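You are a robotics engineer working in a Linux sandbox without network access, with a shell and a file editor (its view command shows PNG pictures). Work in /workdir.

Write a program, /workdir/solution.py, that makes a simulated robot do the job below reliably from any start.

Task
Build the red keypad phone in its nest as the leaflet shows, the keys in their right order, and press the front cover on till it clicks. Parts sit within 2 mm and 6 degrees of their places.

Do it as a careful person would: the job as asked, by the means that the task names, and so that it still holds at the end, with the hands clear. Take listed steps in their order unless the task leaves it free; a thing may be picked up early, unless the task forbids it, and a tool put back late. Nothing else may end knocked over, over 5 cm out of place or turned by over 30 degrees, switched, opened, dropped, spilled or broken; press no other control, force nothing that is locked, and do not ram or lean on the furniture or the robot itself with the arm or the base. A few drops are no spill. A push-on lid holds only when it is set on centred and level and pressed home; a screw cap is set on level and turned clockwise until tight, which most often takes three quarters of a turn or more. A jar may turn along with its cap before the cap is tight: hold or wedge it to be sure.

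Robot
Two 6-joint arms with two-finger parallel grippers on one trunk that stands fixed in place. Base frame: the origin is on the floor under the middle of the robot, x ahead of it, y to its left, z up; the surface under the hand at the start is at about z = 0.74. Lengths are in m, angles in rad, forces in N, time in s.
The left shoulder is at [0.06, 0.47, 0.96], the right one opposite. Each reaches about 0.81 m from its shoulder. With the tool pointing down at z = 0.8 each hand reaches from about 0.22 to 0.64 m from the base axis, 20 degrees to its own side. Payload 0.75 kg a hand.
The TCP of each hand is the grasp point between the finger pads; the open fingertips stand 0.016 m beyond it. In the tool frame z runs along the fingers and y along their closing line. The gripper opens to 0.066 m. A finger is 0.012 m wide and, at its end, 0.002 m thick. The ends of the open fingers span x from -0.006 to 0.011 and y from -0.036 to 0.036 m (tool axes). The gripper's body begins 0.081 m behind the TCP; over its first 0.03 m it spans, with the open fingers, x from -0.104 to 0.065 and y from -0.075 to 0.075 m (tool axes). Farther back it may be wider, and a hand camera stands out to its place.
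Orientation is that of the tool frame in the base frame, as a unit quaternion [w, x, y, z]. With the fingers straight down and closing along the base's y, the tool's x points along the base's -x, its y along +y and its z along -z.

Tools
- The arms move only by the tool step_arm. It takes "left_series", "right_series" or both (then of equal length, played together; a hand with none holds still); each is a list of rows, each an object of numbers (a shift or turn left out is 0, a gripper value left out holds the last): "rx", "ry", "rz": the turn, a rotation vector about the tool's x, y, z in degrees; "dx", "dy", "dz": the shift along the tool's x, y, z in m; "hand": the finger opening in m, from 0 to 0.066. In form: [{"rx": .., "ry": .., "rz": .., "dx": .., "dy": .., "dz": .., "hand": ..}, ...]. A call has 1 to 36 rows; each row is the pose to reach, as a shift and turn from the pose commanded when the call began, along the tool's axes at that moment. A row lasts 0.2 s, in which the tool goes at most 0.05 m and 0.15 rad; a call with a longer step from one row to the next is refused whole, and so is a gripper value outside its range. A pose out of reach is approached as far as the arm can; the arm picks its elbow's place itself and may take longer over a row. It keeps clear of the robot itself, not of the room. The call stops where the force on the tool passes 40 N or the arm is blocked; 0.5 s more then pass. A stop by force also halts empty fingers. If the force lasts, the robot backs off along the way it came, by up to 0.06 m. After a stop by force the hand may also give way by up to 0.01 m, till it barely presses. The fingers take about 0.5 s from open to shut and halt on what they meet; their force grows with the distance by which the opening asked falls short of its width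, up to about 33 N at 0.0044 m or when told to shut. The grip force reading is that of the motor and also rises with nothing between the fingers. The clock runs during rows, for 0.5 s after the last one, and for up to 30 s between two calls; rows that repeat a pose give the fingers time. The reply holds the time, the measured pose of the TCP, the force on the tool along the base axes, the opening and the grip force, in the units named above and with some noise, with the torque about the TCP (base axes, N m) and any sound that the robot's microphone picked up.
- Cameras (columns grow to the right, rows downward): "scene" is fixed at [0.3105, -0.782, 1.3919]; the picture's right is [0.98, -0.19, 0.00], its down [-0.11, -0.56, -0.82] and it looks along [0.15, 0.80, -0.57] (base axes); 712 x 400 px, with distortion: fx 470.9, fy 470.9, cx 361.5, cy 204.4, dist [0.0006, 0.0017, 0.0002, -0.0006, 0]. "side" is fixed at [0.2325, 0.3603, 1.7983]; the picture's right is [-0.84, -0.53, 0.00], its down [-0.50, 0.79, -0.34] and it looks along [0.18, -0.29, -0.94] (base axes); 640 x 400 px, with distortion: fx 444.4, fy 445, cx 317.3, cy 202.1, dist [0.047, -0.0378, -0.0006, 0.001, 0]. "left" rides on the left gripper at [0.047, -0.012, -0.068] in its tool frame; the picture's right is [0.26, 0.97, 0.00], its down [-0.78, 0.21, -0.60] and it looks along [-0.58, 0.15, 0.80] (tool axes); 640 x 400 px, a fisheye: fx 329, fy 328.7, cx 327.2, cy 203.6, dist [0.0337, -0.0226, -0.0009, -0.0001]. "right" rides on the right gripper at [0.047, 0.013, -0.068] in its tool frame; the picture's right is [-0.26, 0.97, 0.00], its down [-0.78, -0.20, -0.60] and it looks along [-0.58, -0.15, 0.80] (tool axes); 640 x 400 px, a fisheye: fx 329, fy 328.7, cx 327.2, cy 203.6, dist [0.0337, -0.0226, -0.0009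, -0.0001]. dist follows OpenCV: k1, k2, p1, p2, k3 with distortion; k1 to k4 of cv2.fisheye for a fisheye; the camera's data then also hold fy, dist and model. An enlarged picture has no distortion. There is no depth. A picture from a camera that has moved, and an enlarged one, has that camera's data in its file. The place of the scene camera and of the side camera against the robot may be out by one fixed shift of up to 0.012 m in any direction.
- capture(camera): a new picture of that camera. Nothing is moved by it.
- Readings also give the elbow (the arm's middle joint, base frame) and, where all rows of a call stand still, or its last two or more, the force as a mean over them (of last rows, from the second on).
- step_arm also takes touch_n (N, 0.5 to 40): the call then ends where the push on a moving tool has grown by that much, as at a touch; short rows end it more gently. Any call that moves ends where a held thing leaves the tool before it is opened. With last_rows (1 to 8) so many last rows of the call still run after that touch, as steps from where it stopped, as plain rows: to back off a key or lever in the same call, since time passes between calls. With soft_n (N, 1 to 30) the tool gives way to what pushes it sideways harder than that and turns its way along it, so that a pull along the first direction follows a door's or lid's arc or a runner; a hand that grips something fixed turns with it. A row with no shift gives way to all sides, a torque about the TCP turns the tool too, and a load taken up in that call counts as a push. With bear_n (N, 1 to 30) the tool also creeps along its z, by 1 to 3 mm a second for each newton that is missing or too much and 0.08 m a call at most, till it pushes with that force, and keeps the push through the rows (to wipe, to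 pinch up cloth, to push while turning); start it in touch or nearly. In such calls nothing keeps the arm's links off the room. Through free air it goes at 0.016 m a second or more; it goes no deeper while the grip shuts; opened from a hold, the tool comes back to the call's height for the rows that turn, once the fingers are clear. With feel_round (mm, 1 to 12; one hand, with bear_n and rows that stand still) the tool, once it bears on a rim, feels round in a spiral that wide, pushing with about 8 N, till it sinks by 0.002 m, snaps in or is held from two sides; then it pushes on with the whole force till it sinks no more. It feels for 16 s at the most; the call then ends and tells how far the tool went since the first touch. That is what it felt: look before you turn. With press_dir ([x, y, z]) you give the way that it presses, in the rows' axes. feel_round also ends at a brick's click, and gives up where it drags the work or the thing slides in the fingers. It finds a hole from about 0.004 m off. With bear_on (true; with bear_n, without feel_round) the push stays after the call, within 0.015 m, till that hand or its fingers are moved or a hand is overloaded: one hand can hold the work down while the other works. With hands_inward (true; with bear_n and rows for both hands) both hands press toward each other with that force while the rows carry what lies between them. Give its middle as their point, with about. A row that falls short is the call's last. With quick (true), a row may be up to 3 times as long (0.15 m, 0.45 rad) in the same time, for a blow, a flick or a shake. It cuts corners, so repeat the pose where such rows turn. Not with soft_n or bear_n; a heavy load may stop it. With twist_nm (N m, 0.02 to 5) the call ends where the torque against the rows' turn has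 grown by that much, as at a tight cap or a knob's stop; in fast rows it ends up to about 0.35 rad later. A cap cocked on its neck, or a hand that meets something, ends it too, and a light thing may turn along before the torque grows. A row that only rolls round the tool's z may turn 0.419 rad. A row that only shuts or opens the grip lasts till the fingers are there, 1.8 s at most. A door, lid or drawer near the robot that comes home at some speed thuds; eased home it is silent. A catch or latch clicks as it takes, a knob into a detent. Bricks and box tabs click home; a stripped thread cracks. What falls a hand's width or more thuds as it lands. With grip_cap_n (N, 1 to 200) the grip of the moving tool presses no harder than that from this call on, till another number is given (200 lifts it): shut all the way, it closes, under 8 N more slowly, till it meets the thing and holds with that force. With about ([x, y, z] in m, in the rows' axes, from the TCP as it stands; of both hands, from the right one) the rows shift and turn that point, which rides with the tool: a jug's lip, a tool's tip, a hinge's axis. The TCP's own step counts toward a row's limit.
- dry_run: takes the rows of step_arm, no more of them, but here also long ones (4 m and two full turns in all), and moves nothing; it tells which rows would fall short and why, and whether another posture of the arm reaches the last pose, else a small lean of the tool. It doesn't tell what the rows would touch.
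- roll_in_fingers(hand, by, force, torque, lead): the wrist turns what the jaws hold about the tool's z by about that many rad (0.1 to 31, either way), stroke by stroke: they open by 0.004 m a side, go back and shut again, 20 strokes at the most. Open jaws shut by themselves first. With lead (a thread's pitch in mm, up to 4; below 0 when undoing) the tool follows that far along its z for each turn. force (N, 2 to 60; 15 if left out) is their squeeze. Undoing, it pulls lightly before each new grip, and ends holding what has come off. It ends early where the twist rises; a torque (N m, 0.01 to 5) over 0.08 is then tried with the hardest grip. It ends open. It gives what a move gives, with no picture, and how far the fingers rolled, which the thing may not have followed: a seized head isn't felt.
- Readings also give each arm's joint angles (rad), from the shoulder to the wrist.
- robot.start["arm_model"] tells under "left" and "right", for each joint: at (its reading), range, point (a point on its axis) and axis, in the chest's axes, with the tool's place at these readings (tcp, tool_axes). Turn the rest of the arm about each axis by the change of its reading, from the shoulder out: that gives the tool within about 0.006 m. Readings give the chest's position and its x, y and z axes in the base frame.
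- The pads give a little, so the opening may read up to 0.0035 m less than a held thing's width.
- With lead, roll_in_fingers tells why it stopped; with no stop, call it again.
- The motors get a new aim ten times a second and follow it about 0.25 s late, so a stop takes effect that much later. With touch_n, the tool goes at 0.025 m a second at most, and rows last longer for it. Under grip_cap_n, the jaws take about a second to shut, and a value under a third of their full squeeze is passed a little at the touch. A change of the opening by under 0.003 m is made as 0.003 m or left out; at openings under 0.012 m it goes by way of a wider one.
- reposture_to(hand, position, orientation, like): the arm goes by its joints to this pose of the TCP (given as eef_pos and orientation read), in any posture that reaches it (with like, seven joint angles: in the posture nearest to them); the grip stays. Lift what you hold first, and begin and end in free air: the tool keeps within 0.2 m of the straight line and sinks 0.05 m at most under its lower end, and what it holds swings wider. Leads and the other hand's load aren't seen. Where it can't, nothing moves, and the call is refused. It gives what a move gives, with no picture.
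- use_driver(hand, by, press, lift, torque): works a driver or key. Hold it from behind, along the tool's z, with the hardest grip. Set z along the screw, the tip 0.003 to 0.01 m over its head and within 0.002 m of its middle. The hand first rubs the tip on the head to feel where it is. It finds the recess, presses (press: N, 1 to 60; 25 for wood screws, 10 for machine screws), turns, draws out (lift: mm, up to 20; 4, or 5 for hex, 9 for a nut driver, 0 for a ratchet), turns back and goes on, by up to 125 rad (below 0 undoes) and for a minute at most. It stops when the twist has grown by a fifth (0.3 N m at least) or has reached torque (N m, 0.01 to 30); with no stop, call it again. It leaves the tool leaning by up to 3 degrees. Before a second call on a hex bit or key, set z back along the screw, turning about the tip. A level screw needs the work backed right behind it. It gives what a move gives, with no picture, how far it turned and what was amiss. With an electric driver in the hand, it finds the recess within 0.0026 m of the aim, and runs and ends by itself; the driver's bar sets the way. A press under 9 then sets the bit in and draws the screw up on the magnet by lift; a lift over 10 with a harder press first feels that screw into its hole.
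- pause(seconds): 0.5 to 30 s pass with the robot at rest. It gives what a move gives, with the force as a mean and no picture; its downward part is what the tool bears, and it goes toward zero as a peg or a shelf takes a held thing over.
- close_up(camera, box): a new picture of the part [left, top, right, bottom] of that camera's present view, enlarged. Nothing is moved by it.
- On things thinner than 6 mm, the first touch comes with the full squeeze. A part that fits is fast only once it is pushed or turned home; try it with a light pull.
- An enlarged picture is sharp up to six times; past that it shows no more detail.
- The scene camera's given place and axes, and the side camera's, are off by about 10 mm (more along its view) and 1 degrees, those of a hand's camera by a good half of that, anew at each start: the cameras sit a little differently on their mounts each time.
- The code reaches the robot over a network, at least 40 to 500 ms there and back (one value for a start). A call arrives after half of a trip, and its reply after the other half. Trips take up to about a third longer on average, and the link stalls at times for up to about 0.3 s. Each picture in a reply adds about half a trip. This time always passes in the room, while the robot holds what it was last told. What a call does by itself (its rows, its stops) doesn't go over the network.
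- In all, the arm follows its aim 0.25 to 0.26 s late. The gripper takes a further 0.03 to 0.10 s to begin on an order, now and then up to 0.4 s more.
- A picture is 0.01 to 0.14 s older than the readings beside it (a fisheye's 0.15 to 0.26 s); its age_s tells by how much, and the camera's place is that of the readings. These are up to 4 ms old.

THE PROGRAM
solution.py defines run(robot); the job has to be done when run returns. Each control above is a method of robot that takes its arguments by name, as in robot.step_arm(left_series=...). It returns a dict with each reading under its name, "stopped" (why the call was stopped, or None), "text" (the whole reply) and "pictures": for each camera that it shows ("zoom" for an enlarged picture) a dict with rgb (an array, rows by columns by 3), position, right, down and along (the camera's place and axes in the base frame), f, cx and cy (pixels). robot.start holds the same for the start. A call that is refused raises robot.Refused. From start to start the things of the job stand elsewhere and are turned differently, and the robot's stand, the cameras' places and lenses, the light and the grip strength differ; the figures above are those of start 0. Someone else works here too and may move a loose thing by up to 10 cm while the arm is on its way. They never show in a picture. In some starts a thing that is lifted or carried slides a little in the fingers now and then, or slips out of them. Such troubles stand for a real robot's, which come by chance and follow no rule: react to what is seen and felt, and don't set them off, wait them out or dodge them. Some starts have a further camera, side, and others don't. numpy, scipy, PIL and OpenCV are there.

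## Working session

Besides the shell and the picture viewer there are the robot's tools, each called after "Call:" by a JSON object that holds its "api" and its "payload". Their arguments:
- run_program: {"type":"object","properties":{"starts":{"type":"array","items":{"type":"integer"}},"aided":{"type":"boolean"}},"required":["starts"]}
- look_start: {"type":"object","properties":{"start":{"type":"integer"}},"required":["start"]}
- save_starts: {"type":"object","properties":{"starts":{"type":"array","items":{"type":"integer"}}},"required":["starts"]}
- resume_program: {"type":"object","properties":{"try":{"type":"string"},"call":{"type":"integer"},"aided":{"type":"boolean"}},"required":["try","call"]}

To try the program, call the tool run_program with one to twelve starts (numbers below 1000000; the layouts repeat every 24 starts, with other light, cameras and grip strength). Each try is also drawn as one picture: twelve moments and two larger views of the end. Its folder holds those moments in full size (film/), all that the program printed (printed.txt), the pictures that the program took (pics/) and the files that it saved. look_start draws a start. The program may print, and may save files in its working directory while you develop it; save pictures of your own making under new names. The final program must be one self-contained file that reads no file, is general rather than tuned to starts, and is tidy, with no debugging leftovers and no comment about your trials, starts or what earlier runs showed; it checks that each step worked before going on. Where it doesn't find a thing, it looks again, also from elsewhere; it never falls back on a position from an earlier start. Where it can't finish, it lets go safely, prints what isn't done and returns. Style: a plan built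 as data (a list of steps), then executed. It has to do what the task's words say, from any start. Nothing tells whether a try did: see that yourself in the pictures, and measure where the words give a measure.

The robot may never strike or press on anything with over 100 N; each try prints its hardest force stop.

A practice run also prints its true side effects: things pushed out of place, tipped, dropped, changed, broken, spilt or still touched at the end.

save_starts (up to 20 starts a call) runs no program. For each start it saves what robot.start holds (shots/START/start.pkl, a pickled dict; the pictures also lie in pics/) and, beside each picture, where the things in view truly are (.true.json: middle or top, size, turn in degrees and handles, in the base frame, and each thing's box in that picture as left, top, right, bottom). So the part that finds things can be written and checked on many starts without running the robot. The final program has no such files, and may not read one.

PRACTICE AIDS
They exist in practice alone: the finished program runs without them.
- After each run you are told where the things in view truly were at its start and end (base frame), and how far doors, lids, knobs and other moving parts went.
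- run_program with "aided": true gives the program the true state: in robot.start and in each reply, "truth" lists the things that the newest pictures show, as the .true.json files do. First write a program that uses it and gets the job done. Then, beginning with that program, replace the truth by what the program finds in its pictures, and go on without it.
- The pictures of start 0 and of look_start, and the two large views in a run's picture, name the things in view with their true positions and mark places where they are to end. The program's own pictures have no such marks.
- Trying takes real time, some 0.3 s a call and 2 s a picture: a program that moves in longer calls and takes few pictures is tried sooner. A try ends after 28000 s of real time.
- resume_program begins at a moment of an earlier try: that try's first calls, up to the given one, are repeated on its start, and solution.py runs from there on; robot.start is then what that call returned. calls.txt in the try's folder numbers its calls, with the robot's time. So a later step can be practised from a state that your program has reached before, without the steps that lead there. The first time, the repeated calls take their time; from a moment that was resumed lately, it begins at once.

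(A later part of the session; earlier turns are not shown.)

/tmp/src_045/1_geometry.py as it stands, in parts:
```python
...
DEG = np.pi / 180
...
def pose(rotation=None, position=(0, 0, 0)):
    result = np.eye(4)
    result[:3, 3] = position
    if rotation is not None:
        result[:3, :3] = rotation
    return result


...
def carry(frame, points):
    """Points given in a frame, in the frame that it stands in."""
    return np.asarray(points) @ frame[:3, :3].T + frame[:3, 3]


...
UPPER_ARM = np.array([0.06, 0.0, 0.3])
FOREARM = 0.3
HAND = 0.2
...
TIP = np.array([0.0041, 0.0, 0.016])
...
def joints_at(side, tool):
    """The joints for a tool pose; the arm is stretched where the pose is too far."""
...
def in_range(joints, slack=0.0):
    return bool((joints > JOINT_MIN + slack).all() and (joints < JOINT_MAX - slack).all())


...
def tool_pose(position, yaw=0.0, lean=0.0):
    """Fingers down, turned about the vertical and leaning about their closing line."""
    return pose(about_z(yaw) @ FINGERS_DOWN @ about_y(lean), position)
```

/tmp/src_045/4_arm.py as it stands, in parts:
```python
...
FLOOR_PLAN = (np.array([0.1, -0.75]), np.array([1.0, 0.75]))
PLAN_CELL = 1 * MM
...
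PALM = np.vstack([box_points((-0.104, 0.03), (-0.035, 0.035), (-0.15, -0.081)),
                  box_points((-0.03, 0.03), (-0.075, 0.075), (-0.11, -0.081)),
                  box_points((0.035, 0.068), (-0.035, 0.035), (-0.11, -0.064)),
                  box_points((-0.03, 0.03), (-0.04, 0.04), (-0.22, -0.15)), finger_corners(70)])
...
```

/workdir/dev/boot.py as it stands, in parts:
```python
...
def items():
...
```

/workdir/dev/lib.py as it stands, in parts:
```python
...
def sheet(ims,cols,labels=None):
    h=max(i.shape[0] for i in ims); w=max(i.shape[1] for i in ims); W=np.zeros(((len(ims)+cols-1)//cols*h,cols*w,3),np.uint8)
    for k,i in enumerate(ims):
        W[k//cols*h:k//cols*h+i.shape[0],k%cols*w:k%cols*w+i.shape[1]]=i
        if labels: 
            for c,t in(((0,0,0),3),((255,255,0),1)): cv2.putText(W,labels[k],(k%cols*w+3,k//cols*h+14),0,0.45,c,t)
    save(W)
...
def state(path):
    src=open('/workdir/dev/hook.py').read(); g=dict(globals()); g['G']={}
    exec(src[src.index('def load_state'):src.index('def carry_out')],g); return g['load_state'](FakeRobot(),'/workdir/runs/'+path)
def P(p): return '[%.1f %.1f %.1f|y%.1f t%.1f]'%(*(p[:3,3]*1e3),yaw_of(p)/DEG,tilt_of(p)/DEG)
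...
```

```bash
cd /workdir; cat src/4_arm.py
```

```text
# ---------------------------------------------------------------- free space

FLOOR_PLAN = (np.array([0.1, -0.75]), np.array([1.0, 0.75]))
PLAN_CELL = 1 * MM
RACK_HEIGHT = 0.011
LEAFLET_SLOPE = 2.6
STEEP_VIEW = np.cos(50 * DEG)
PLATFORM_CELLS = 75
PLATFORM_HEIGHT = 0.13


class Terrain:
    """Heights over a grid that lies in the x-y plane of a frame."""

    def __init__(self, frame, low, cell, heights):
        self.to_local, self.low, self.cell, self.heights = inverse(frame), low, cell, heights

    def cells(self, points):
        local = carry(self.to_local, points)
        index = np.clip((local[..., :2] - self.low) / self.cell, 0, np.array(self.heights.shape) - 1).astype(int)
        return (index[..., 0], index[..., 1]), local[..., 2]

    def at(self, points):
        return self.heights[self.cells(points)[0]]

    def gaps(self, points):
        index, heights = self.cells(points)
        return heights - self.heights[index]

    def add_box(self, shape, place):
        grid = np.meshgrid(*(np.linspace(-0.5, 0.5, 2 + int(size / self.cell * 1.5)) * size for size in shape.size))
        index, heights = self.cells(carry(place, np.reshape(grid, (3, -1)).T + shape.middle))
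        np.maximum.at(self.heights, index, heights)


def relief_of(shape, place):
    """The heights of a shape that lies level, in fine detail."""
    cell, low = 0.2 * MM, np.array([-0.056, -0.091])
    heights = np.full(np.round(-2 * low / cell).astype(int), -1, np.float32)
    layers = [slab.rings(level) for slab in shape.slabs
              for level in ([slab.top] if slab.top_outline is None else np.linspace(slab.bottom, slab.top, 5))]
    for rings in sorted(layers, key=lambda rings: rings[0][0, 2]):
        cv2.fillPoly(heights, [np.int32(np.round(((ring[:, :2] - low) / cell - 0.5) * 16)[:, ::-1]) for ring in rings],
                     float(rings[0][0, 2]), cv2.LINE_8, 4)
    return Terrain(place, low, cell, heights)


def widened(mask, width):
    return cv2.dilate(np.uint8(mask), np.ones((2 * round(width / PLAN_CELL) + 1,) * 2, np.uint8)) > 0


class Table:
    """Where the pictures have shown bare mat, and what stands in the hands' way."""

    def __init__(self, height):
        self.height = height
        size = tuple(np.round((FLOOR_PLAN[1] - FLOOR_PLAN[0]) / PLAN_CELL).astype(int))
        self.bare, self.once_bare, self.seen, self.nest, self.fixed = (np.zeros(size, bool) for _ in range(5))
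        self.leaflet = np.zeros(size, np.float32)
        self.clutter = self.terrain(np.full(size, 0.03, np.float32))

    def terrain(self, heights):
        return Terrain(pose(None, UP * self.height), FLOOR_PLAN[0], PLAN_CELL, heights)

    def height_under(self, shape, place):
        """The table's height as a part that touches it shows it best, else as the nest does."""
        lowest = carry(place, shape.corners)[:, 2].min()
        return lowest if lowest < self.height + 2.5 * MM else self.height

    def footprint(self, shape, place):
        mask = np.zeros(self.bare.shape, np.uint8)
        cells = np.int32((carry(place, shape.corners)[:, :2] - FLOOR_PLAN[0]) / PLAN_CELL)
        return cv2.fillConvexPoly(mask, cv2.convexHull(cells[:, ::-1].copy()), 1) > 0

    def note(self, picture):
        """Add a picture and return the cells that it shows.

        Mat once seen stays bare, unless a thing shows up well away from all known things.
        """
        rows, columns = np.ogrid[:picture.size[1], :picture.size[0]]
        right, down = (columns - picture.centre[0]) / picture.focal, (rows - picture.centre[1]) / picture.focal
        slopes = -picture.camera[2, :3]
        steep = (slopes[0] * right + slopes[1] * down + slopes[2]) / np.sqrt(right ** 2 + down ** 2 + 1) > STEEP_VIEW
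        marks = np.uint8((1 + (hues_in(picture) == MAT)) * (steep & ~hidden_in(picture)))
        seen = inverse(picture.camera) @ pose(None, [*(FLOOR_PLAN[0] + PLAN_CELL / 2), self.height])
        lens = np.array([[picture.focal, 0, picture.centre[0]], [0, picture.focal, picture.centre[1]], [0, 0, 1]])
        marks = cv2.warpPerspective(marks, lens @ (seen[:3, [1, 0, 3]] * (PLAN_CELL, PLAN_CELL, 1)),
                                    self.bare.shape[::-1], flags=cv2.INTER_NEAREST | cv2.WARP_INVERSE_MAP)
        covered = marks == 1
        new = cv2.erode(np.uint8(covered & ~widened(~self.bare, 0.016)), np.ones((3, 3), np.uint8))
        self.bare = (self.bare | (marks == 2)) & ~(covered & widened(new, 0.018))
        self.once_bare |= self.bare
        self.seen |= marks > 0
        return marks > 0

    def vacate(self, shape, place):
        """A part has been lifted from this pose: the mat is bare there, unless the part lay on a rack."""
        covered = self.footprint(shape, place)
        self.bare |= widened(covered, 0.015) & self.once_bare
        if carry(place, shape.corners)[:, 2].max() < self.height + shape.size[2] + 2.5 * MM:
            self.bare |= widened(covered, 2 * MM)

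    def redraw(self, pictures):
        """Forget what was known and go by these pictures."""
        self.bare[:] = self.once_bare[:] = self.seen[:] = False
        for picture in pictures:
            self.note(picture.arm.posed(picture))

    def find_leaflet(self, nest):
        """Whatever covers a wide area beyond the nest's middle is taken to rise steeply from its near edge."""
        self.nest = self.footprint(NEST, nest)
        self.fixed = ~self.bare & self.seen & ~widened(self.nest, 0.02)
        covered = np.uint8(self.fixed[::4, ::4])
        covered[:int((nest[0, 3] - FLOOR_PLAN[0][0]) / PLAN_CELL / 4)] = 0
        wide = cv2.morphologyEx(covered, cv2.MORPH_OPEN, np.ones((13, 41), np.uint8))
        behind = np.cumsum(np.maximum.accumulate(cv2.dilate(wide, np.ones((3, 9), np.uint8)), axis=0), axis=0)
        self.leaflet = cv2.resize(np.float32(behind * 4 * PLAN_CELL * LEAFLET_SLOPE), self.bare.shape[::-1],
                                  interpolation=cv2.INTER_NEAREST)
        self.furnish([])

    def ground(self, things):
        """The heights of everything but the nest, given the (shape, pose) pairs of the loose parts."""
        racks = cv2.GaussianBlur(np.float32(~self.bare & ~widened(self.nest, 0.006)), (0, 0), 1.0)
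        ground = self.terrain(np.maximum(np.clip(racks * 1.4 - 0.2, 0, 1) * np.float32(RACK_HEIGHT), self.leaflet))
        ground.heights[:PLATFORM_CELLS] = PLATFORM_HEIGHT
        for shape, place in things:
            ground.add_box(shape, place)
        return ground

    def furnish(self, things):
        """Set the heights that moves through free air keep away from."""
        heights = np.maximum(self.ground(things).heights, (self.nest | ~self.seen) * np.float32(0.024))
        self.clutter = self.terrain(cv2.dilate(heights, np.ones((17, 17), np.uint8)))

    def may_hold(self, shape, taken, with_nest):
        """A test for the points at which a shape's middle may lie, apart from these (shape, pose) pairs."""
        free = (self.leaflet == 0) & self.seen & (with_nest | ~widened(self.nest, 0.004))
        free[:PLATFORM_CELLS + 20] = False
        mask = widened(~self.bare & free, max(0.012, 0.8 * shape.radius)) & widened(free, 0.008)
        for other in taken:
            mask &= ~self.footprint(*other)
        return self.terrain(mask).at

    def open_spots(self, radius, near, things):
        """Points near another, each with bare mat this far round it."""
        free = self.bare & (self.ground(things).heights < 0.5 * MM) & ~self.nest
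        room = cv2.distanceTransform(np.uint8(free), cv2.DIST_L2, 3)[::10, ::10] * PLAN_CELL
        spots = FLOOR_PLAN[0] + 10 * PLAN_CELL * np.argwhere(room > min(radius, 0.9 * room.max()))
        chosen = []
        for spot in spots[np.argsort(np.linalg.norm(spots - near, axis=1))]:
            if len(chosen) < 3 and all(np.linalg.norm(spot - other) > 0.05 for other in chosen):
                chosen.append(spot)
        return [np.append(spot, self.height) for spot in chosen]


def box_points(x, y, z):
    """Points on the edges of a box."""
    grid = np.array(list(itertools.product(range(4), repeat=3)))
    grid = grid[np.isin(grid, (0, 3)).sum(axis=1) >= 2]
    low, high = np.array([x, y, z]).T
    return low + (high - low) * grid / 3


@functools.lru_cache(64)
def finger_points(opening, backs=(0, 2, 5, 10, 18, 30), margin=0.0):
    """Points round the fingers, in rings so many mm behind their tips."""
    rings = [np.column_stack([finger_section(max(back - UNSEEN_TIP, UNSEEN_TIP), side, opening, margin) * MM,
                              np.full(4, TIP[2] - back * MM)]) for back in backs for side in (1, -1)]
    return np.vstack([ring + (np.roll(ring, -1, 0) - ring) * share for ring in rings for share in (0, 0.25, 0.5, 0.75)])


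def finger_corners(*backs):
    return finger_points(WIDE_OPEN, backs).reshape(-1, 16, 3)[:, :4].reshape(-1, 3)


WIDE_OPEN = 0.066
PALM = np.vstack([box_points((-0.104, 0.03), (-0.035, 0.035), (-0.15, -0.081)),
                  box_points((-0.03, 0.03), (-0.075, 0.075), (-0.11, -0.081)),
                  box_points((0.035, 0.068), (-0.035, 0.035), (-0.11, -0.064)),
                  box_points((-0.03, 0.03), (-0.04, 0.04), (-0.22, -0.15)), finger_corners(70)])
OPEN_HAND = np.vstack([PALM, finger_corners(0, 30, 50), [TIP]])


# ---------------------------------------------------------------- the arms

CAMERA_MOUNT = {
    side: pose(turn(turn_vector(np.array([[0.256 * sign, 0.967, 0.0],
                                          [-0.776, 0.204 * sign, -0.597],
                                          [-0.578, 0.152 * sign, 0.802]]).T)),
               [0.047, -0.0125 * sign, -0.068])
    for side, sign in (("left", 1), ("right", -1))}
NEAREST_CAMERA_X = 0.2
JOINT_SIGNS = {"left": np.array([-1.0, 1, 1, -1, 1, -1]), "right": np.ones(6)}
JOINT_EFFORT = np.array([2.0, 2.0, 1.5, 0.7, 1.0, 0.5])

# A joint sticks while its command is within a band about the point where it just bears its
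# load, and creeps toward that point meanwhile.
STICK = np.array([0.16, 0.5, 0.53, 0.16, 0.25, 0.18]) * DEG
STICK_PER_METRE = np.array([0.0, 1.4, 0.0, 0.0, 0.0, 0.0]) * DEG
SAG = np.array([0.0, 0.0, 0.33, 0.0, 0.09, 0.0]) * DEG
SAG_PER_METRE = np.array([0.0, 2.9, 0.0, 0.0, 0.0, 0.0]) * DEG
CREEP_GAIN = np.array([2.0, 6.0, 2.5, 1.0, 1.0, 1.0])
STIFFNESS = np.array([100.0, 265.0, 227.0, 30.0, 80.0, 30.0])
LANDING_DRIFT = 0.7 * MM


class Arm:
    """One arm with its camera: its calibration, its commands and its last reading."""

    def __init__(self, robot, side, table):
        self.robot, self.side, self.table = robot, side, table
        self.lens = robot.start["pictures"][side]
        self.offsets = np.zeros(6)
        self.mount = CAMERA_MOUNT[side]
        self.load = np.zeros((0, 3))
        self.clicks = 0
        self.take(robot.start)
        self.lose_aim()

    def take(self, reply):
        self.reply = reply
        read = pose(from_quaternion(reply[self.side + "_orientation"]), reply[self.side + "_eef_pos"])
        self.read_joints = joints_at(self.side, read)
        self.opening, heard = reply[self.side + "_opening"], str(reply.get("heard"))
        self.clicks += ("click" in heard or "snap" in heard) - ("pop" in heard)

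    def lose_aim(self):
        """Guess the command from the reading, till the next absolute move sets it."""
        self.aim = self.aim_for(self.joints)
        self.aim_known = False

    @property
    def joints(self):
        return self.read_joints + self.offsets

    @property
    def tool(self):
        return tool_at(self.side, self.joints)

    def solve(self, tool, slack=0.0):
        """The joints for a tool pose, or None where it is out of reach."""
        joints = joints_at(self.side, tool)
        return joints if in_range(joints, slack) and in_range(joints - self.offsets) else None

    def aim_for(self, joints, urge=0.0):
        """The command at which the arm rests with these true joint angles, pulling this far toward a side."""
        tool, _, points = chain(self.side, joints)
        lever = np.linalg.norm(((points[3] + tool[:3, 3]) / 2 - points[0])[:2])
        stick = 0.95 * (STICK + STICK_PER_METRE * lever)
        return joints - self.offsets - SAG - SAG_PER_METRE * lever + np.clip(urge, -stick, stick)

    def play(self, aims, opening=None, **options):
        """Run commands, one a row."""
        aims = np.clip(aims, JOINT_MIN, JOINT_MAX)
        for first in range(0, len(aims), 30):
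            batch = aims[first:first + 30]
            start = tool_at(self.side, self.aim)
            rows = []
            for aim in batch:
                step = difference(start, tool_at(self.side, aim)) / [1, 1, 1, DEG, DEG, DEG]
                rows.append(dict(zip(("dx", "dy", "dz", "rx", "ry", "rz"), step.round(6).tolist())))
                if opening is not None:
                    rows[-1]["hand"] = float(np.clip(opening, 0, WIDE_OPEN))
            try:
                self.take(self.robot.step_arm(**{self.side + "_series": rows}, **options))
            except self.robot.Refused as refusal:
                raise Stopped("the %s arm refused a move: %s" % (self.side, refusal)) from refusal
            self.aim = batch[-1]
            if self.reply["stopped"] or any("out of reach" in key for key in self.reply):
                self.lose_aim()
                raise Stopped("the %s arm stopped: %s" % (self.side, self.reply["stopped"] or "out of reach"))

    def rows_to(self, aims, pace=1.0, last=None):
        """The way through these commands, cut into rows that the robot accepts."""
        rows, last = [], self.aim if last is None else last
        for aim in aims:
            count = 1
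            while True:
                part = [last + (aim - last) * (i + 1) / count for i in range(count)]
                tools = [tool_at(self.side, joints) for joints in [last] + part]
                steps = np.array([difference(a, b) for a, b in zip(tools, tools[1:])])
                size = max(np.linalg.norm(steps[:, :3], axis=1).max() / 0.04,
                           np.linalg.norm(steps[:, 3:], axis=1).max() / 0.14,
                           np.abs(aim - last).max() / count / 0.18) / pace
                if size <= 1:
                    break
                count = max(count + 1, int(count * size))
            rows, last = rows + part, aim
        return rows

    def fix_aim(self):
        """Repeat the command as an absolute move, after which it is known exactly."""
        tool = tool_at(self.side, self.aim)
        like = np.insert(self.aim * JOINT_SIGNS[self.side], 2, 0.0)
        with contextlib.suppress(self.robot.Refused):
            self.take(self.robot.reposture_to(hand=self.side, position=tool[:3, 3].tolist(),
                                              orientation=to_quaternion(tool[:3, :3]), like=like.tolist()))
            self.aim_known = True

    def clearance(self, joints):
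        """The least gap under the hand and its load."""
        return self.table.clutter.gaps(carry(tool_at(self.side, joints), np.vstack([OPEN_HAND, self.load]))).min()

    def raised(self, joints, height):
        """A posture with the tool higher by so much, drawn back as far as the reach demands."""
        tool = tool_at(self.side, joints)
        inward = unit((SHOULDER[self.side] - tool[:3, 3]) * (1, 1, 0))
        for back in np.arange(0.2, 1.5, 0.3) * height:
            lifted = self.solve(shifted(tool, UP * height + inward * back))
            if lifted is not None:
                return lifted
        return joints - np.array([0, 2 * height, 0, 0, 0, 0])

    def route(self, goal):
        """Postures that lead to the goal with the most room that there is to be had."""
        start, best = self.joints, None
        enough = min(0.02, self.clearance(start), self.clearance(goal)) - 0.002
        for height in (0.0, 0.03, 0.06, 0.1, 0.16, 0.24):
            way = [self.raised(start, height), self.raised(goal, height), goal] if height else [goal]
            room = min(self.clearance(a + (b - a) * share) for a, b in zip([start] + way, way)
                       for share in np.linspace(0, 1, 3 + int(np.abs(b - a).max() / 0.06)))
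            if room >= enough:
                return way
            if best is None or room > best[0]:
                best = room, way
        if best[0] < min(enough, 0) - 0.02:
            raise Trouble("no free way for the %s hand" % self.side)
        return best[1]

    def go(self, goal, opening=None):
        """Move through free air to a posture."""
        way = self.route(goal)
        aims = [self.aim_for(joints, joints - before) for joints, before in zip(way, [self.joints] + way)]
        uncapped = {"grip_cap_n": 200} if opening else {}
        self.play(self.rows_to(aims, 0.6 if len(self.load) else 1.0), opening, **uncapped)
        if not self.aim_known:
            self.fix_aim()

    def follow(self, way, opening=None, pace=0.25):
        """Go through nearby postures, after taking up the slack of the joints that have to move."""
        present = self.joints
        urge = CREEP_GAIN * (way[-1] - present)
        taut = self.rows_to([self.aim_for(present, 0.8 * CREEP_GAIN * (way[0] - present))])
        self.play(taut + self.rows_to([self.aim_for(joints, urge) for joints in way], pace, taut[-1]), opening)

    def slide(self, goal, opening=None):
        """Move the tool in a straight line to a pose."""
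        start = self.tool
        step = difference(start, goal)
        count = 1 + int(np.linalg.norm(step[:3]) / 0.01)
        self.follow([joints_at(self.side, start @ twist(step * (i + 1) / count)) for i in range(count)], opening)

    def miss(self, goal, point):
        """How far a point that rides with the tool, and the tool's turn, are from the goal's."""
        tool = self.tool
        return np.concatenate([carry(goal, point) - carry(tool, point), turn_vector(goal[:3, :3] @ tool[:3, :3].T)])

    def settle(self, goal, points, tolerance, yaw=0.0, steady=False):
        """Correct the command till points that ride with the tool are near their goals; return what is still missing.

        The tolerance is given along two level axes, turned by the yaw, and upward. To be steady,
        the points must also be bound to stay within it for a moment as the arm creeps on.
        """
        joints, middle, tries = joints_at(self.side, goal), points.mean(axis=0), 45 if steady else 20
        weights = np.repeat([1, max(np.linalg.norm(points - middle, axis=1).max(), 0.02)], 3)
        ease = np.array([1, 0.5, 1, 0.7, 0.7, 1])
        slopes = weights[:, None] * jacobian(self.side, joints, carry(goal, middle)) * ease
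        solver = ease[:, None] * np.linalg.solve(slopes.T @ slopes + 1e-5 * np.eye(6), slopes.T) * weights
        learnt, before = np.zeros(6), None
        for done in range(tries):
            now = (carry(goal, points) - carry(self.tool, points)) @ about_z(yaw) / tolerance
            off, limit = np.abs(now).max(), 1 + 1.5 * (done / tries) ** 2
            ahead = np.inf if before is None else np.abs(now + 0.7 * (now - before)).max()
            if off < limit and (ahead < limit or not steady):
                break
            if steady and off < 1.4 * limit and (before is None or ahead < off - 0.05):
                before = now
                self.play([self.aim])
                continue
            step = solver @ (self.miss(goal, middle) * (1, 1, 1, 0.5, 0.5, 0.7))
            self.play(self.rows_to([self.aim_for(joints, CREEP_GAIN * step) + learnt]))
            learnt, before = np.clip(learnt + np.clip(0.5 * step, -0.1 * DEG, 0.1 * DEG), -DEG, DEG), None
        else:
            self.aim_known = False
        return self.miss(goal, middle)

    def swing(self, point, rise):
        """Raise or lower a point that rides with the tool by the shoulder alone; the other joints stick meanwhile."""
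        joints = self.joints
        joints[1] += rise / jacobian(self.side, joints, carry(self.tool, point))[2, 1]
        self.follow([joints], pace=0.12)

    def land(self, goal, points, sideways):
        """Sink along the shoulder's arc to a goal where something stops the tool; return how far short that was."""
        middle = points.mean(axis=0)
        arc = jacobian(self.side, joints_at(self.side, goal), carry(goal, middle))[:3, 1]
        inward = unit((SHOULDER[self.side] - goal[:3, 3]) * (1, 1, 0))
        above = shifted(goal, arc / arc[2] * 8 * MM + inward * LANDING_DRIFT)
        if abs(self.miss(above, middle)[2]) > 3 * MM:
            self.slide(above)
        self.settle(above, points, (sideways, sideways, max(sideways, 1.3 * MM)))
        for press in (3.5 * MM, 7 * MM):
            self.swing(middle, self.miss(goal, middle)[2] - press)
            if self.miss(goal, middle)[2] > -0.7 * MM:
                break
        return -self.miss(goal, middle)[2]

    def push(self, joints, point, force):
        """Bear against a force with a point that rides with the tool, and that just touches in this posture."""
        urge = -force @ jacobian(self.side, joints, carry(tool_at(self.side, joints), point))[:3] / STIFFNESS
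        aim = self.aim_for(joints, urge) + urge
        self.play(self.rows_to([aim], 0.15) + [aim])
        return np.array(self.reply[self.side + "_force"])

    def relax(self):
        """Stop pressing, without moving."""
        self.play([self.aim_for(self.joints, np.array([0, -0.3 * DEG, 0, 0, 0, 0]))] * 2)

    def grip(self, opening, **options):
        """Work the fingers while the arm's command stays as it is."""
        self.play([self.aim] * 2, opening, **options)

    def photo(self, point=None, radius=0.0):
        """An enlarged picture of a ball about a point, or of the whole view."""
        self.take(self.robot.pause(seconds=0.5))
        tool, (height, width) = self.tool, self.lens["rgb"].shape[:2]
        camera, box = tool @ self.mount, np.array([0.5 * width - 0.55 * height, 0, 0.5 * width + 0.55 * height, height])
        if point is not None:
            seen = carry(inverse(camera), point)
            aside = np.hypot(seen[0], seen[1]) + 1e-9
            centre = self.lens["f"] * np.arctan2(aside, seen[2]) * seen[:2] / aside + (self.lens["cx"], self.lens["cy"])
            half = np.clip(self.lens["f"] * np.arctan(radius / np.linalg.norm(seen)), 40, height / 2)
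            centre = np.clip(centre, half, (width - half, height - half))
            box = np.concatenate([centre - half, centre + half])
        shot = self.robot.close_up(camera=self.side, box=[int(edge) for edge in box])["pictures"]["zoom"]
        picture = Picture(np.asarray(shot["rgb"], np.uint8), shot["f"], np.array([shot["cx"], shot["cy"]]), camera)
        picture.arm, picture.read_joints, picture.opening = self, self.read_joints, self.opening
        return self.posed(picture)

    def posed(self, picture):
        """A picture of this arm's camera, placed by the calibration as it is now."""
        tool = tool_at(self.side, picture.read_joints + self.offsets)
        picture.camera, picture.hiding = tool @ self.mount, [(fingers_shape(picture.opening, 0, 65, 0.7), tool)]
        return picture

    def viewpoint(self, point, distance, toward=UP, spin=None):
        """A posture whose camera sees a point from about this direction, between the open fingers."""
        postures, present = [], self.joints
        gaze = unit(carry(inverse(self.mount), TIP + (0.005, 0, 0)))
        to_tool = pose(about_x(np.pi) @ turn(np.cross(gaze, UP))) @ inverse(self.mount)
        for slant, bearing in [(0, 0)] + list(itertools.product((13, 26, 39, 50), range(0, 360, 30))):
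            aside = about_z(bearing * DEG) @ about_y(slant * DEG)
            off = np.arccos(np.clip(aside[:, 2] @ unit(toward), -1, 1))
            for roll, farther in itertools.product(np.arange(0, 360, 24) * DEG, (1.0, 1.3)):
                camera = pose(aside @ about_z(roll), point + aside[:, 2] * distance * farther)
                joints = self.solve(camera @ to_tool, 0.08)
                if joints is not None and camera[0, 3] > NEAREST_CAMERA_X:
                    effort = 0.25 * JOINT_EFFORT @ np.abs(joints - present) + 0.3 * abs(joints[3])
                    cost = 4 * off + 3 * (farther - 1) + effort
                    postures.append((cost + (0 if spin is None else abs(joints[5] - spin)), len(postures), joints))
        for _, _, joints in sorted(postures):
            if self.clearance(joints) > 0.015:
                return joints
        raise Trouble("the %s camera cannot be brought to look there" % self.side)

    def look(self, point, distance, radius, toward=UP, spin=None):
        self.go(self.viewpoint(point, distance, toward, spin), WIDE_OPEN)
        return self.photo(point, radius)

    def park(self):
        outward, self.aim_known = 0.25 if self.side == "left" else -0.25, False
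        self.go(np.array([outward, -0.55, 2.25, 0.0, 1.3, np.clip(self.joints[5], -1.5, 1.5)]))


# ---------------------------------------------------------------- calibration

OFFSET_DOUBT = np.array([1.5, 0.7, 0.7, 4.0, 2.5, 2.0]) * DEG
MOUNT_DOUBT = np.array([7 * MM] * 3 + [1.2 * DEG] * 3)
NEST_DOUBT = np.array([0.1, 0.1, 0.01, 0.05 * DEG, 0.05 * DEG, 1.0])


class Calibration:
    """The joints' offsets, the cameras' mounts and the nest's pose, from sights of the fingers and the nest."""

    def __init__(self, arms):
        self.arms, self.sights = arms, []
        self.numbers = np.zeros(12 * len(arms) + 6)
        self.doubt = np.concatenate([OFFSET_DOUBT, MOUNT_DOUBT] * len(arms) + [NEST_DOUBT])
        self.nest_guess, self.has_nest = np.eye(4), False

    def guess_nest(self, seen, height):
        self.nest_guess, self.has_nest = pose(about_z(yaw_of(seen)), [seen[0, 3], seen[1, 3], height]), True

    @property
    def nest(self):
        return self.nest_guess @ twist(self.numbers[-6:])

    def of_arm(self, arm, numbers):
        first = 12 * self.arms.index(arm)
        return numbers[first:first + 6], CAMERA_MOUNT[arm.side] @ twist(numbers[first + 6:first + 12])

    def misses(self, numbers):
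        result = [numbers / self.doubt]
        for arm, joints, seen, weight in self.sights:
            offsets, mount = self.of_arm(arm, numbers)
            thing = np.eye(4) if joints is None else (
                inverse(tool_at(arm.side, joints + offsets)) @ self.nest_guess @ twist(numbers[-6:]))
            result.append(weight @ difference(seen, inverse(mount) @ thing))
        return np.concatenate(result)

    def add(self, arm, picture, estimate, of_nest):
        seen = inverse(picture.camera) @ estimate.pose
        self.sights.append((arm, picture.read_joints if of_nest else None, seen,
                            np.linalg.cholesky(np.linalg.inv(estimate.covariance)).T))
        self.numbers = least_squares(self.misses, self.numbers, x_scale=self.doubt, loss="soft_l1", f_scale=2.5,
                                     max_nfev=12).x
        for each in self.arms:
            each.offsets, each.mount = self.of_arm(each, self.numbers)

    def add_fingers(self, arm):
        """Picture the fingers, half shut and open, to learn where the camera sits on the hand."""
        shifts = np.array(list(itertools.product((-0.016, -0.005, 0.005, 0.016), repeat=3)))
        for opening in (0.028, WIDE_OPEN):
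            arm.grip(opening)
            picture, tool = arm.photo(carry(arm.tool, TIP / 2), 0.05), arm.tool
            fingers, roots = fingers_shape(arm.opening, 0, 32), fingers_shape(arm.opening, 28, 65, 1.0)

            def fit_from(start, doubt, finest):
                picture.hiding = [(roots, start)]
                return fit(picture, fingers, Estimate(start, spread(0.01, 1.5 * DEG if finest > 1 else 0.1)), (),
                           spread(0.1 * MM, 0.3 * DEG), finest, Estimate(start, spread(doubt, 0)))

            best = max((fit_from(tool @ pose(None, shift), 0.006, 5) for shift in shifts), key=lambda e: e.score)
            best = fit_from(fit_from(best.pose, 2 * MM, 1).pose, 0.5 * MM, 1)
            if best.score < 0.55:
                return False
            self.add(arm, picture, best, of_nest=False)
            shifts = shifts[:1] * 0
        return True
```

```bash
cd /workdir/dev; cat lib.py | head -40; cat p10.py; sed -n '/^JOINT_MIN/,/^def jacobian/p' ../src/1_geometry.py | head -80; grep -n 'TIP\b' ../src/1_geometry.py ../src/2_models.py | head; grep -E 'survey|cal ' ../runs/046_start418/log.txt | cut -c1-250
```

```text
import glob,sys,json,pickle,time,os
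for f in sorted(glob.glob('/workdir/src/*.py')): exec(compile(open(f).read(),f,'exec'))
np.set_printoptions(linewidth=200,suppress=True,precision=2)
def load(path):
    p=json.load(open(path[:-4]+'.json'))
    return Picture(cv2.imread(path)[...,::-1].copy(),p['f'],np.array([p['cx'],p['cy']]),pose(turn(turn_vector(np.array([p['right'],p['down'],p['along']]).T)),p['position']))
def draw(pic,scene,size=None):
    ids,lut,_=render(pic,scene); im=cv2.resize(np.uint8(pic.rgb),None,fx=2,fy=2,interpolation=cv2.INTER_CUBIC)
    e=(ids!=np.roll(ids,1,0))|(ids!=np.roll(ids,1,1))
    if size and size<600: e=e|np.roll(e,1,0)|np.roll(e,1,1)
    im[e]=(255,0,255)
    return im if size is None else cv2.resize(im,(size,size*im.shape[0]//im.shape[1]),interpolation=cv2.INTER_AREA)
def save(im,path='/workdir/dev/v.png'): cv2.imwrite(path,np.ascontiguousarray(np.uint8(im)[...,::-1]))
def sheet(ims,cols,labels=None):
    h=max(i.shape[0] for i in ims); w=max(i.shape[1] for i in ims); W=np.zeros(((len(ims)+cols-1)//cols*h,cols*w,3),np.uint8)
    for k,i in enumerate(ims):
        W[k//cols*h:k//cols*h+i.shape[0],k%cols*w:k%cols*w+i.shape[1]]=i
        if labels: 
            for c,t in(((0,0,0),3),((255,255,0),1)): cv2.putText(W,labels[k],(k%cols*w+3,k//cols*h+14),0,0.45,c,t)
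    save(W)
TRUE={'red back shell':'back shell','white battery':'battery','ringer speaker':'speaker','vibration motor':'motor','motor':'motor','earpiece':'earpiece','keypad board':'board','key frame':'key frame','small display':'display','red front cover':'front cover','call key row':'call row','key row one to three':'row 123','key row four to six':'row 456','key row seven to nine':'row 789','star key row':'row *0#'}
class Same:
    posed=staticmethod(lambda p:p)
def pics(run):
    d='/workdir/runs/'+run; M=pickle.load(open(d+'/meta.pkl','rb')); F=sorted(glob.glob(d+'/pics/*_zoom.png'),key=lambda f:int(os.path.basename(f).split('_')[0]))
    def get(i):
        m=M[i]; p=Picture(cv2.imread(F[i])[...,::-1].copy(),m['focal'],m['centre'],m['camera'],[(fingers_shape(m['opening'],0,65,0.5),m['tool'])]); p.meta=m; p.number=i; p.arm=Same; return p
    return get,M
class FakeRobot:
    def __init__(s): s.start=pickle.load(open('/workdir/shots/0/start.pkl','rb'))
def state(path):
    src=open('/workdir/dev/hook.py').read(); g=dict(globals()); g['G']={}
    exec(src[src.index('def load_state'):src.index('def carry_out')],g); return g['load_state'](FakeRobot(),'/workdir/runs/'+path)
def P(p): return '[%.1f %.1f %.1f|y%.1f t%.1f]'%(*(p[:3,3]*1e3),yaw_of(p)/DEG,tilt_of(p)/DEG)
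def zoom(p,sh,pl,size=400,m=0.002):
    c=p.pixels(carry(pl,sh.middle)); r=int(p.scale_at(pl[:3,3])*(sh.radius*1.0+m)); z=size/2/r
    return Picture(cv2.warpAffine(p.rgb,np.array([[z,0,size/2-z*c[0]],[0,z,size/2-z*c[1]]]),(size,size),flags=cv2.INTER_CUBIC),p.focal*z,(p.centre-c)*z+size/2,p.camera,())
def show(p,sh,pl,size=400,m=0.004,plain=False): return cv2.resize(draw(zoom(p,sh,pl,size,m),[] if plain else [(sh,pl)]),(size,size),interpolation=cv2.INTER_AREA)
def survey_pics(run,w):
    get,M=pics(run); last=int([l for l in open('/workdir/runs/%s/log.txt'%run) if 'survey pic' in l][0].split('pic')[1].split()[0])
from lib import *
src=open('hook.py').read(); exec(src[src.index('def mv(m)'):src.index('def cal_after')])
for r in ('040_start36','040_start37','040_start38','040_start39'):
    w=state(r+'/state_1.pkl'); pl=Planner(w,SEATS['motor']); m=pl.best_move(w.loose['motor'][0].pose,[],True); print(mv(m),'depth',m.grasp.depth*1e3)
    print('  ',[(m.arm.side[0],round(m.cost,1),round(m.grasp.depth*1e3,1),round(np.degrees(np.arcsin(m.grasp.hold[2,0])))) for m in pl.seatings[:6]])
JOINT_MIN = np.array([-3.0, -1.8, 0.45, -2.6, 0.25, -2.95])
JOINT_MAX = np.array([3.0, 1.235, 3.0, 2.6, 2.0, 2.95])
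FINGERS_DOWN = np.diag([-1.0, 1.0, -1.0])
TIP = np.array([0.0041, 0.0, 0.016])


def chain(side, joints):
    """The tool's pose, with the axes of the six joints and a point on each."""
    waist = about_z(joints[0])
    upper = waist @ about_y(joints[1])
    fore = upper @ about_y(joints[2])
    rolled = fore @ about_z(joints[3])
    hand = rolled @ about_y(joints[4]) @ about_z(joints[5])
    shoulder = SHOULDER[side]
    elbow = shoulder + upper @ UPPER_ARM
    wrist = elbow + fore[:, 2] * FOREARM
    axes = np.array([UP, upper[:, 1], fore[:, 1], fore[:, 2], rolled[:, 1], hand[:, 2]])
    points = np.array([shoulder, shoulder, elbow, wrist, wrist, wrist])
    return pose(hand, wrist + hand[:, 2] * HAND), axes, points


def tool_at(side, joints):
    return chain(side, joints)[0]


def joints_at(side, tool):
    """The joints for a tool pose; the arm is stretched where the pose is too far."""
    wrist = tool[:3, 3] - HAND * tool[:3, 2] - SHOULDER[side]
    upper, crank = np.linalg.norm(UPPER_ARM), np.arctan2(UPPER_ARM[0], UPPER_ARM[2])
    bend = np.arccos(np.clip((wrist @ wrist - upper ** 2 - FOREARM ** 2) / (2 * upper * FOREARM), -1, 1))
    waist = np.arctan2(wrist[1], wrist[0])
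    slope = np.arctan2(np.hypot(wrist[0], wrist[1]), wrist[2])
    lift = slope - np.arctan2(FOREARM * np.sin(bend), upper + FOREARM * np.cos(bend)) - crank
    rest = (about_z(waist) @ about_y(lift + bend + crank)).T @ tool[:3, :3]
    return np.array([waist, lift, bend + crank, np.arctan2(rest[1, 2], rest[0, 2]),
                     np.arccos(np.clip(rest[2, 2], -1, 1)), np.arctan2(rest[2, 1], -rest[2, 0])])


def in_range(joints, slack=0.0):
    return bool((joints > JOINT_MIN + slack).all() and (joints < JOINT_MAX - slack).all())


def jacobian(side, joints, point):
../src/1_geometry.py:132:TIP = np.array([0.0041, 0.0, 0.016])
../src/2_models.py:261:UNSEEN_TIP = 1.2
../src/2_models.py:266:    inner, middle = opening / MM / 2 - 0.2, TIP[0] / MM
../src/2_models.py:273:    tip = TIP[2] / MM - UNSEEN_TIP
  37   63.1 cal right off [-0.  -0.3  0.1  1.2 -0.7  0.2] mount [-6.2  2.6  9.2] [-0.2 -0.1  0.4] nest [534.5 31.6 742.2|y-89.6 t0.1] res [0.9 0.7 0.7 0.8 0.9 0.8 0.9 1.5 0.9 0.8 0.6]
  74  129.9 cal left off [-0.4  0.  -0.3  1.  -1.1  0.9] mount [-1.5 -4.9 -6.3] [ 0.2 -0.  -0.7] nest [539.9 26.6 742.3|y-90.2 t0.1] res [0.8 0.7 0.7 0.9 1.  0.8 0.8 1.5 0.9 0.8 0.6 1.1 0.5 1.  0.7 0.6 0.5 0.8 0.7 0.8 1.  0.6]
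 139  220.8 survey pic 42 cpu 40 missing []
```

View /workdir/runs/046_start418/film.png

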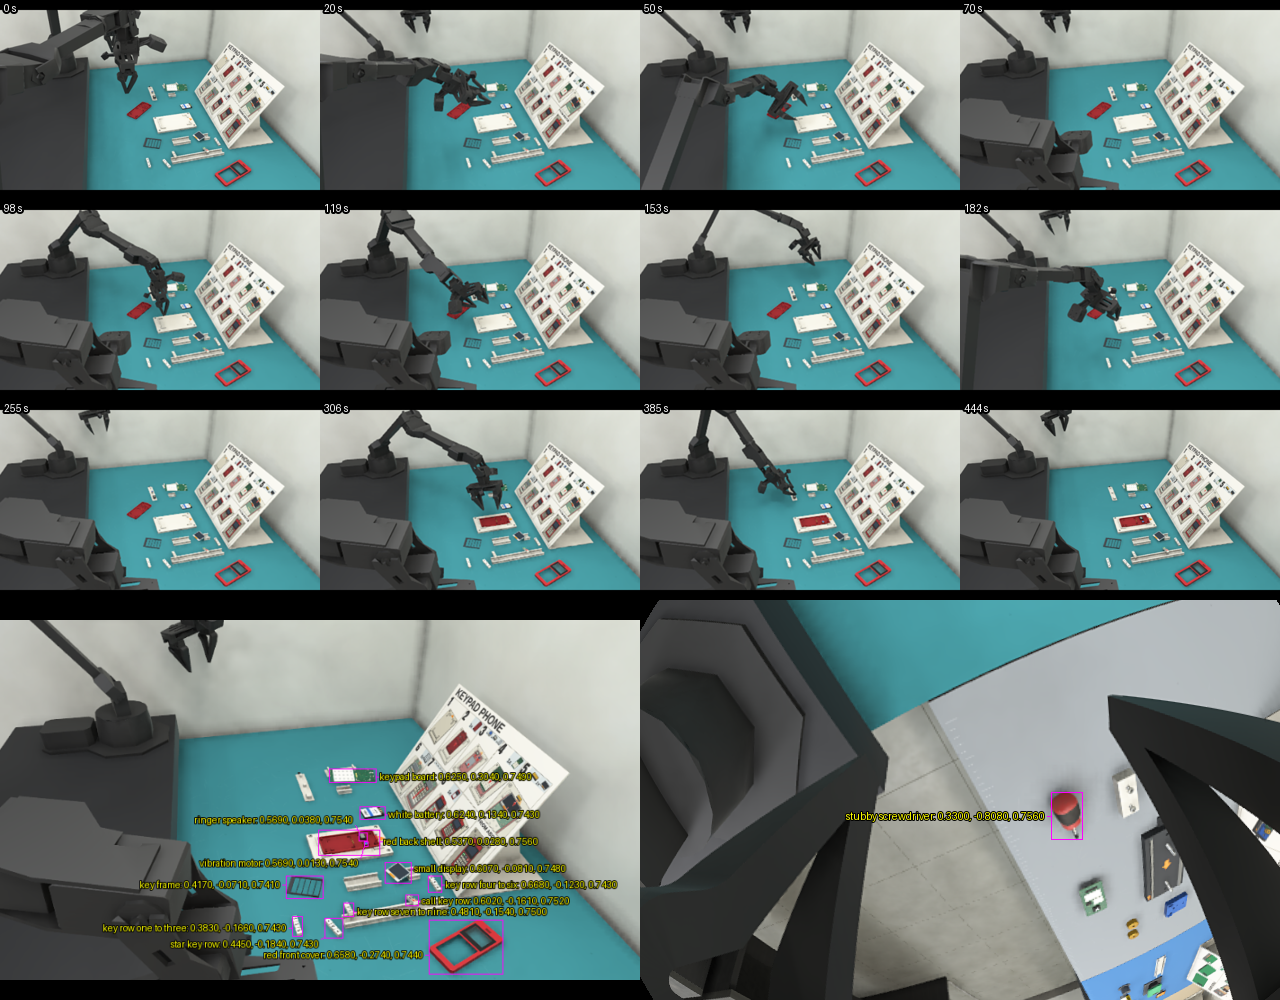

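```bash
cd /workdir/dev; export OMP_NUM_THREADS=1 OPENBLAS_NUM_THREADS=1; cat > q1.py <<'E'
from lib import *
w=state('046_start418/state_3.pkl')
print([(P(e.pose),round(e.score,2)) for e in w.loose['battery']])
ims=[]
for r in ('046_start418','046_start413','046_start412','046_start409'):
    w=state(r+'/state_1.pkl'); t=w.table
    im=np.zeros(t.bare.shape+(3,),np.uint8); im[t.seen]=(200,200,200); im[t.bare]=(0,140,140); im[t.leaflet>0]=(200,100,0)
    for n,l in w.loose.items():
        for k,e in enumerate(l[:3]):
            c=np.int32((e.pose[:2,3]-FLOOR_PLAN[0])/PLAN_CELL); cv2.circle(im,(int(c[1]),int(c[0])),8,(255,0,0) if k==0 else (0,0,255),2)
    ims.append(cv2.resize(im[::-1,::-1],None,fx=0.45,fy=0.45,interpolation=cv2.INTER_AREA))
    cols=np.where(t.bare[100:600].mean(0)>0.1)[0]; print(r,'mat y',FLOOR_PLAN[0][1]+cols[[0,-1]]*1e-3)
sheet(ims,2)
print(HAND,FOREARM,UPPER_ARM)
for lean in range(30,80,5):
  o=[]
  for yaw in (0,180):
    for sgn in (1,-1):
      best=None
      for r in np.arange(0.6,0.85,0.002):
        tool=tool_pose((0,0,0),yaw*DEG,sgn*lean*DEG)
        if tool[0,2]<0: continue
        tool[:3,3]=np.array([0.06+r,0.47,0.742])-tool[:3,:3]@TIP
        j=joints_at('left',tool)
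        if in_range(j,0.02): best=(round(r,3),np.round(j[[1,2,4]]/DEG),round((carry(tool,PALM)[:,2].min()-0.74)*1e3),'camup' if tool[2,0]>0 else 'camdown')
      if best: o.append(best)
  print(lean,o)
E
python q1.py; sed -n '/^def tool_pose/,/^def /p' ../src/1_geometry.py
```

```text
[('[305.7 633.0 754.7|y60.2 t126.4]', np.float64(0.56)), ('[341.2 632.4 755.5|y-112.9 t127.1]', np.float64(0.62))]
046_start418 mat y [-0.56  0.63]
046_start413 mat y [-0.48  0.64]
046_start412 mat y [-0.53  0.65]
046_start409 mat y [-0.56  0.64]
0.2 0.3 [0.06 0.   0.3 ]
30 [(np.float64(0.696), array([69., 36., 45.]), 39, 'camdown')]
35 [(np.float64(0.708), array([69., 39., 37.]), 31, 'camdown')]
40 [(np.float64(0.72), array([69., 40., 30.]), 22, 'camdown')]
45 [(np.float64(0.73), array([69., 43., 23.]), 13, 'camdown')]
50 []
55 []
60 []
65 []
70 []
75 []
def tool_pose(position, yaw=0.0, lean=0.0):
    """Fingers down, turned about the vertical and leaning about their closing line."""
    return pose(about_z(yaw) @ FINGERS_DOWN @ about_y(lean), position)
```

View /workdir/dev/v.png

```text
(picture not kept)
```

```bash
cd /workdir; cat src/5_finding.py
```

```text
# ---------------------------------------------------------------- finding parts

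DIGIT_ROWS = tuple(name for name in SHAPES if name.startswith("row "))
ROUND = ("motor",)
SYMMETRY = {"motor": 360, "speaker": 2, "earpiece": 2}
LEAST_SCORE = 0.42
LEAST_LIKENESS = {"back shell": 0.35, "key frame": 0.25, "motor": 0.55, "display": 0.3}
TINY, SMALL, MIDDLING = 0.015, 0.025, 0.035


def family_of(name):
    """The parts that look like this one but for their print."""
    return {other: SHAPES[other] for other in (DIGIT_ROWS if name in DIGIT_ROWS else [name])}


def faces_of(name):
    """The faces that a part is looked for with on top: a small one may have fallen any way."""
    return list(FACES) if SHAPES[name].radius < MIDDLING else ["top"]


def face_up(place):
    return max(FACES, key=lambda face: place[2, :3] @ FACES[face][2])


def resting(shape, rotation, spot):
    """The pose of a shape that is turned so and touches a surface at this spot."""
    corners = (shape.corners - shape.middle) @ rotation.T
    return pose(rotation, spot - UP * corners[:, 2].min() - rotation @ shape.middle)


def middle_of(name, estimate):
    return carry(estimate.pose, SHAPES[name].middle)


def squared_up(name, estimate, like):
    """Of the poses in which a symmetric part looks the same, the one that is turned most like another."""
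    step = 2 * np.pi / SYMMETRY.get(name, 1)
    spin = about_z(np.round(yaw_of(inverse(estimate.pose) @ like) / step) * step)
    both = np.kron(np.eye(2), spin)
    return Estimate(estimate.pose @ pose(spin), both.T @ estimate.covariance @ both, estimate.score)


def on_a_face(name, estimate):
    """The same estimate, but a round part that stands on its rim is spun till its x axis is level."""
    x, y, z = estimate.pose[2, :3]
    if name not in ROUND or abs(z) > 0.7:
        return estimate
    return squared_up(name, estimate, estimate.pose @ pose(about_z(np.arctan2(-x, y))))


def shows_top(picture, estimate):
    return unit(carry(inverse(estimate.pose), picture.camera[:3, 3]))[2] > 0.35


def conviction(picture, name, estimate):
    """How well a picture bears out a part, from 0 to 1."""
    shape = SHAPES[name]
    if estimate.score < LEAST_SCORE:
        return 0.0
    if shows_top(picture, estimate):
        alike, least = likeness(picture, shape, estimate.pose), LEAST_LIKENESS.get(name, 0.65)
    elif shape.radius > SMALL and abs(estimate.pose[2, 2]) < 0.3:
        alike, least = likeness(picture, shape, estimate.pose), 0.7
    else:
        alike, least = standing_out(picture, shape, estimate.pose), max(0.5, 0.33 / estimate.score)
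    return estimate.score * alike if alike > least else 0.0


def rests_near(name, estimate, height):
    return -0.014 < carry(estimate.pose, SHAPES[name].corners)[:, 2].min() - height < 0.035


def sightings_in(pictures, family, face, height, allowed, behind):
    """The convincing sightings of a family's members, as (conviction, name, estimate)."""
    shape = next(iter(family.values()))
    guesses = [(guess, picture) for picture in pictures
               for guess in search(picture, shape, face, height + 0.004, allowed, 2 + len(family), behind)]
    sightings = []
    for guess, picture in sorted(guesses, key=lambda pair: -pair[0].score)[:6 + 5 * len(family)]:
        name, seen = recognise(picture, family, guess, behind)
        if rests_near(name, seen, height) and allowed(middle_of(name, seen)):
            sightings.append((conviction(picture, name, seen), name, seen))
    return [sighting for sighting in sightings if sighting[0] > 0]


def find_parts(pictures, names, known, table, phone=()):
    """For each of the named parts that the pictures seem to show, where it may be, the likeliest place first.

    The nest is searched too if it is given, as a list of one (shape, pose) pair.
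    """
    found = {}
    for upright, name in itertools.product((True, False), sorted(names, key=lambda name: -SHAPES[name].radius)):
        if name in found:
            continue
        others = {**known, **{other: places[0] for other, places in found.items() if face_up(places[0].pose) == "top"}}
        taken = [(SHAPES[other], seen.pose) for other, seen in others.items()]
        allowed = table.may_hold(SHAPES[name], taken, bool(phone))
        family = family_of(name) if upright else {name: SHAPES[name]}
        sightings = [sighting for face in faces_of(name) if (face == "top") == upright
                     for sighting in sightings_in(pictures, family, face, table.height, allowed, phone)]
        for _, member, seen in sorted(sightings, key=lambda sighting: -sighting[0]):
            if member in names and all(np.linalg.norm((seen.pose - other.pose)[:2, 3]) > 0.015
                                       for other in found.get(member, ())):
                found.setdefault(member, []).append(seen)
    return found


def tilted_variants(name, guess):
    """A guess, and for a small part the same one leaning steeply to each side."""
    middle = SHAPES[name].middle
    axes = [guess.pose[:3, :3].T @ axis for axis in (guess.pose[:3, 0], np.cross(UP, guess.pose[:3, 0]))]
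    leans = [turn(axis * angle) for axis in axes for angle in (-45 * DEG, 45 * DEG) if SHAPES[name].radius < SMALL]
    return [guess] + [Estimate(guess.pose @ turned_about(middle, lean), spread(3 * MM, 15 * DEG)) for lean in leans]


def in_both(pictures, name, guess, behind):
    """A part as two pictures from different sides show it: (conviction, name, estimate)."""
    first, second = pictures
    name, seen = recognise(first, family_of(name), guess, behind)
    if seen.score < LEAST_SCORE:
        return 0.0, name, seen
    shape, ray = SHAPES[name], unit(seen.pose[:3, 3] - first.camera[:3, 3])
    other = max((fit(second, shape, Estimate(shifted(seen.pose, ray * depth * MM), spread(4 * MM, 6 * DEG)), behind)
                 for depth in ((0, -4, 4) if shape.radius < SMALL else (0,))), key=lambda estimate: estimate.score)
    both = fused(seen, other)
    near = Estimate(both.pose, spread(0.5 * MM, DEG))
    checks = [(picture, fit(picture, shape, near, behind)) for picture in pictures]
    (least, poorer), (most, better) = sorted(((conviction(check[0], name, check[1]), check) for check in checks),
                                             key=lambda pair: pair[0])
    one_will_do = shows_top(*better) and poorer[1].score > 0.6 * LEAST_SCORE
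    return max(least, one_will_do * most / 2), name, both


def study(pictures, name, guess, height, behind=()):
    """The best account of what lies near a guess, from two close pictures."""
    centre, shape = middle_of(name, guess), SHAPES[name]
    ground, orders = max(centre[2] - shape.middle[2], height), (pictures, pictures[::-1])

    def best_of(guesses, order):
        return max([best] + [in_both(order, name, each, behind) for each in guesses], key=lambda account: account[0])

    best = 0.0, name, guess
    for order in orders:
        best = best_of([guess], order)
    for face, order in itertools.product(faces_of(name), orders):
        if best[0] > 0.4 and tilt_of(best[2].pose) < 35 * DEG:
            break
        for other in search(order[0], shape, face, ground, lambda points: np.hypot(*(points - centre).T[:2]) < 0.025,
                            1, behind):
            best = best_of(tilted_variants(name, other), order)
    for order in orders if shape.radius < TINY and best[0] < 0.2 else ():
        best = best_of([Estimate(resting(shape, about_z(yaw) @ FACES[face], np.append(centre[:2], ground)),
                                 spread(3 * MM, 15 * DEG))
                        for face in ("near side", "foot") for yaw in np.arange(0, 180, 30) * DEG], order)
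    return best
```

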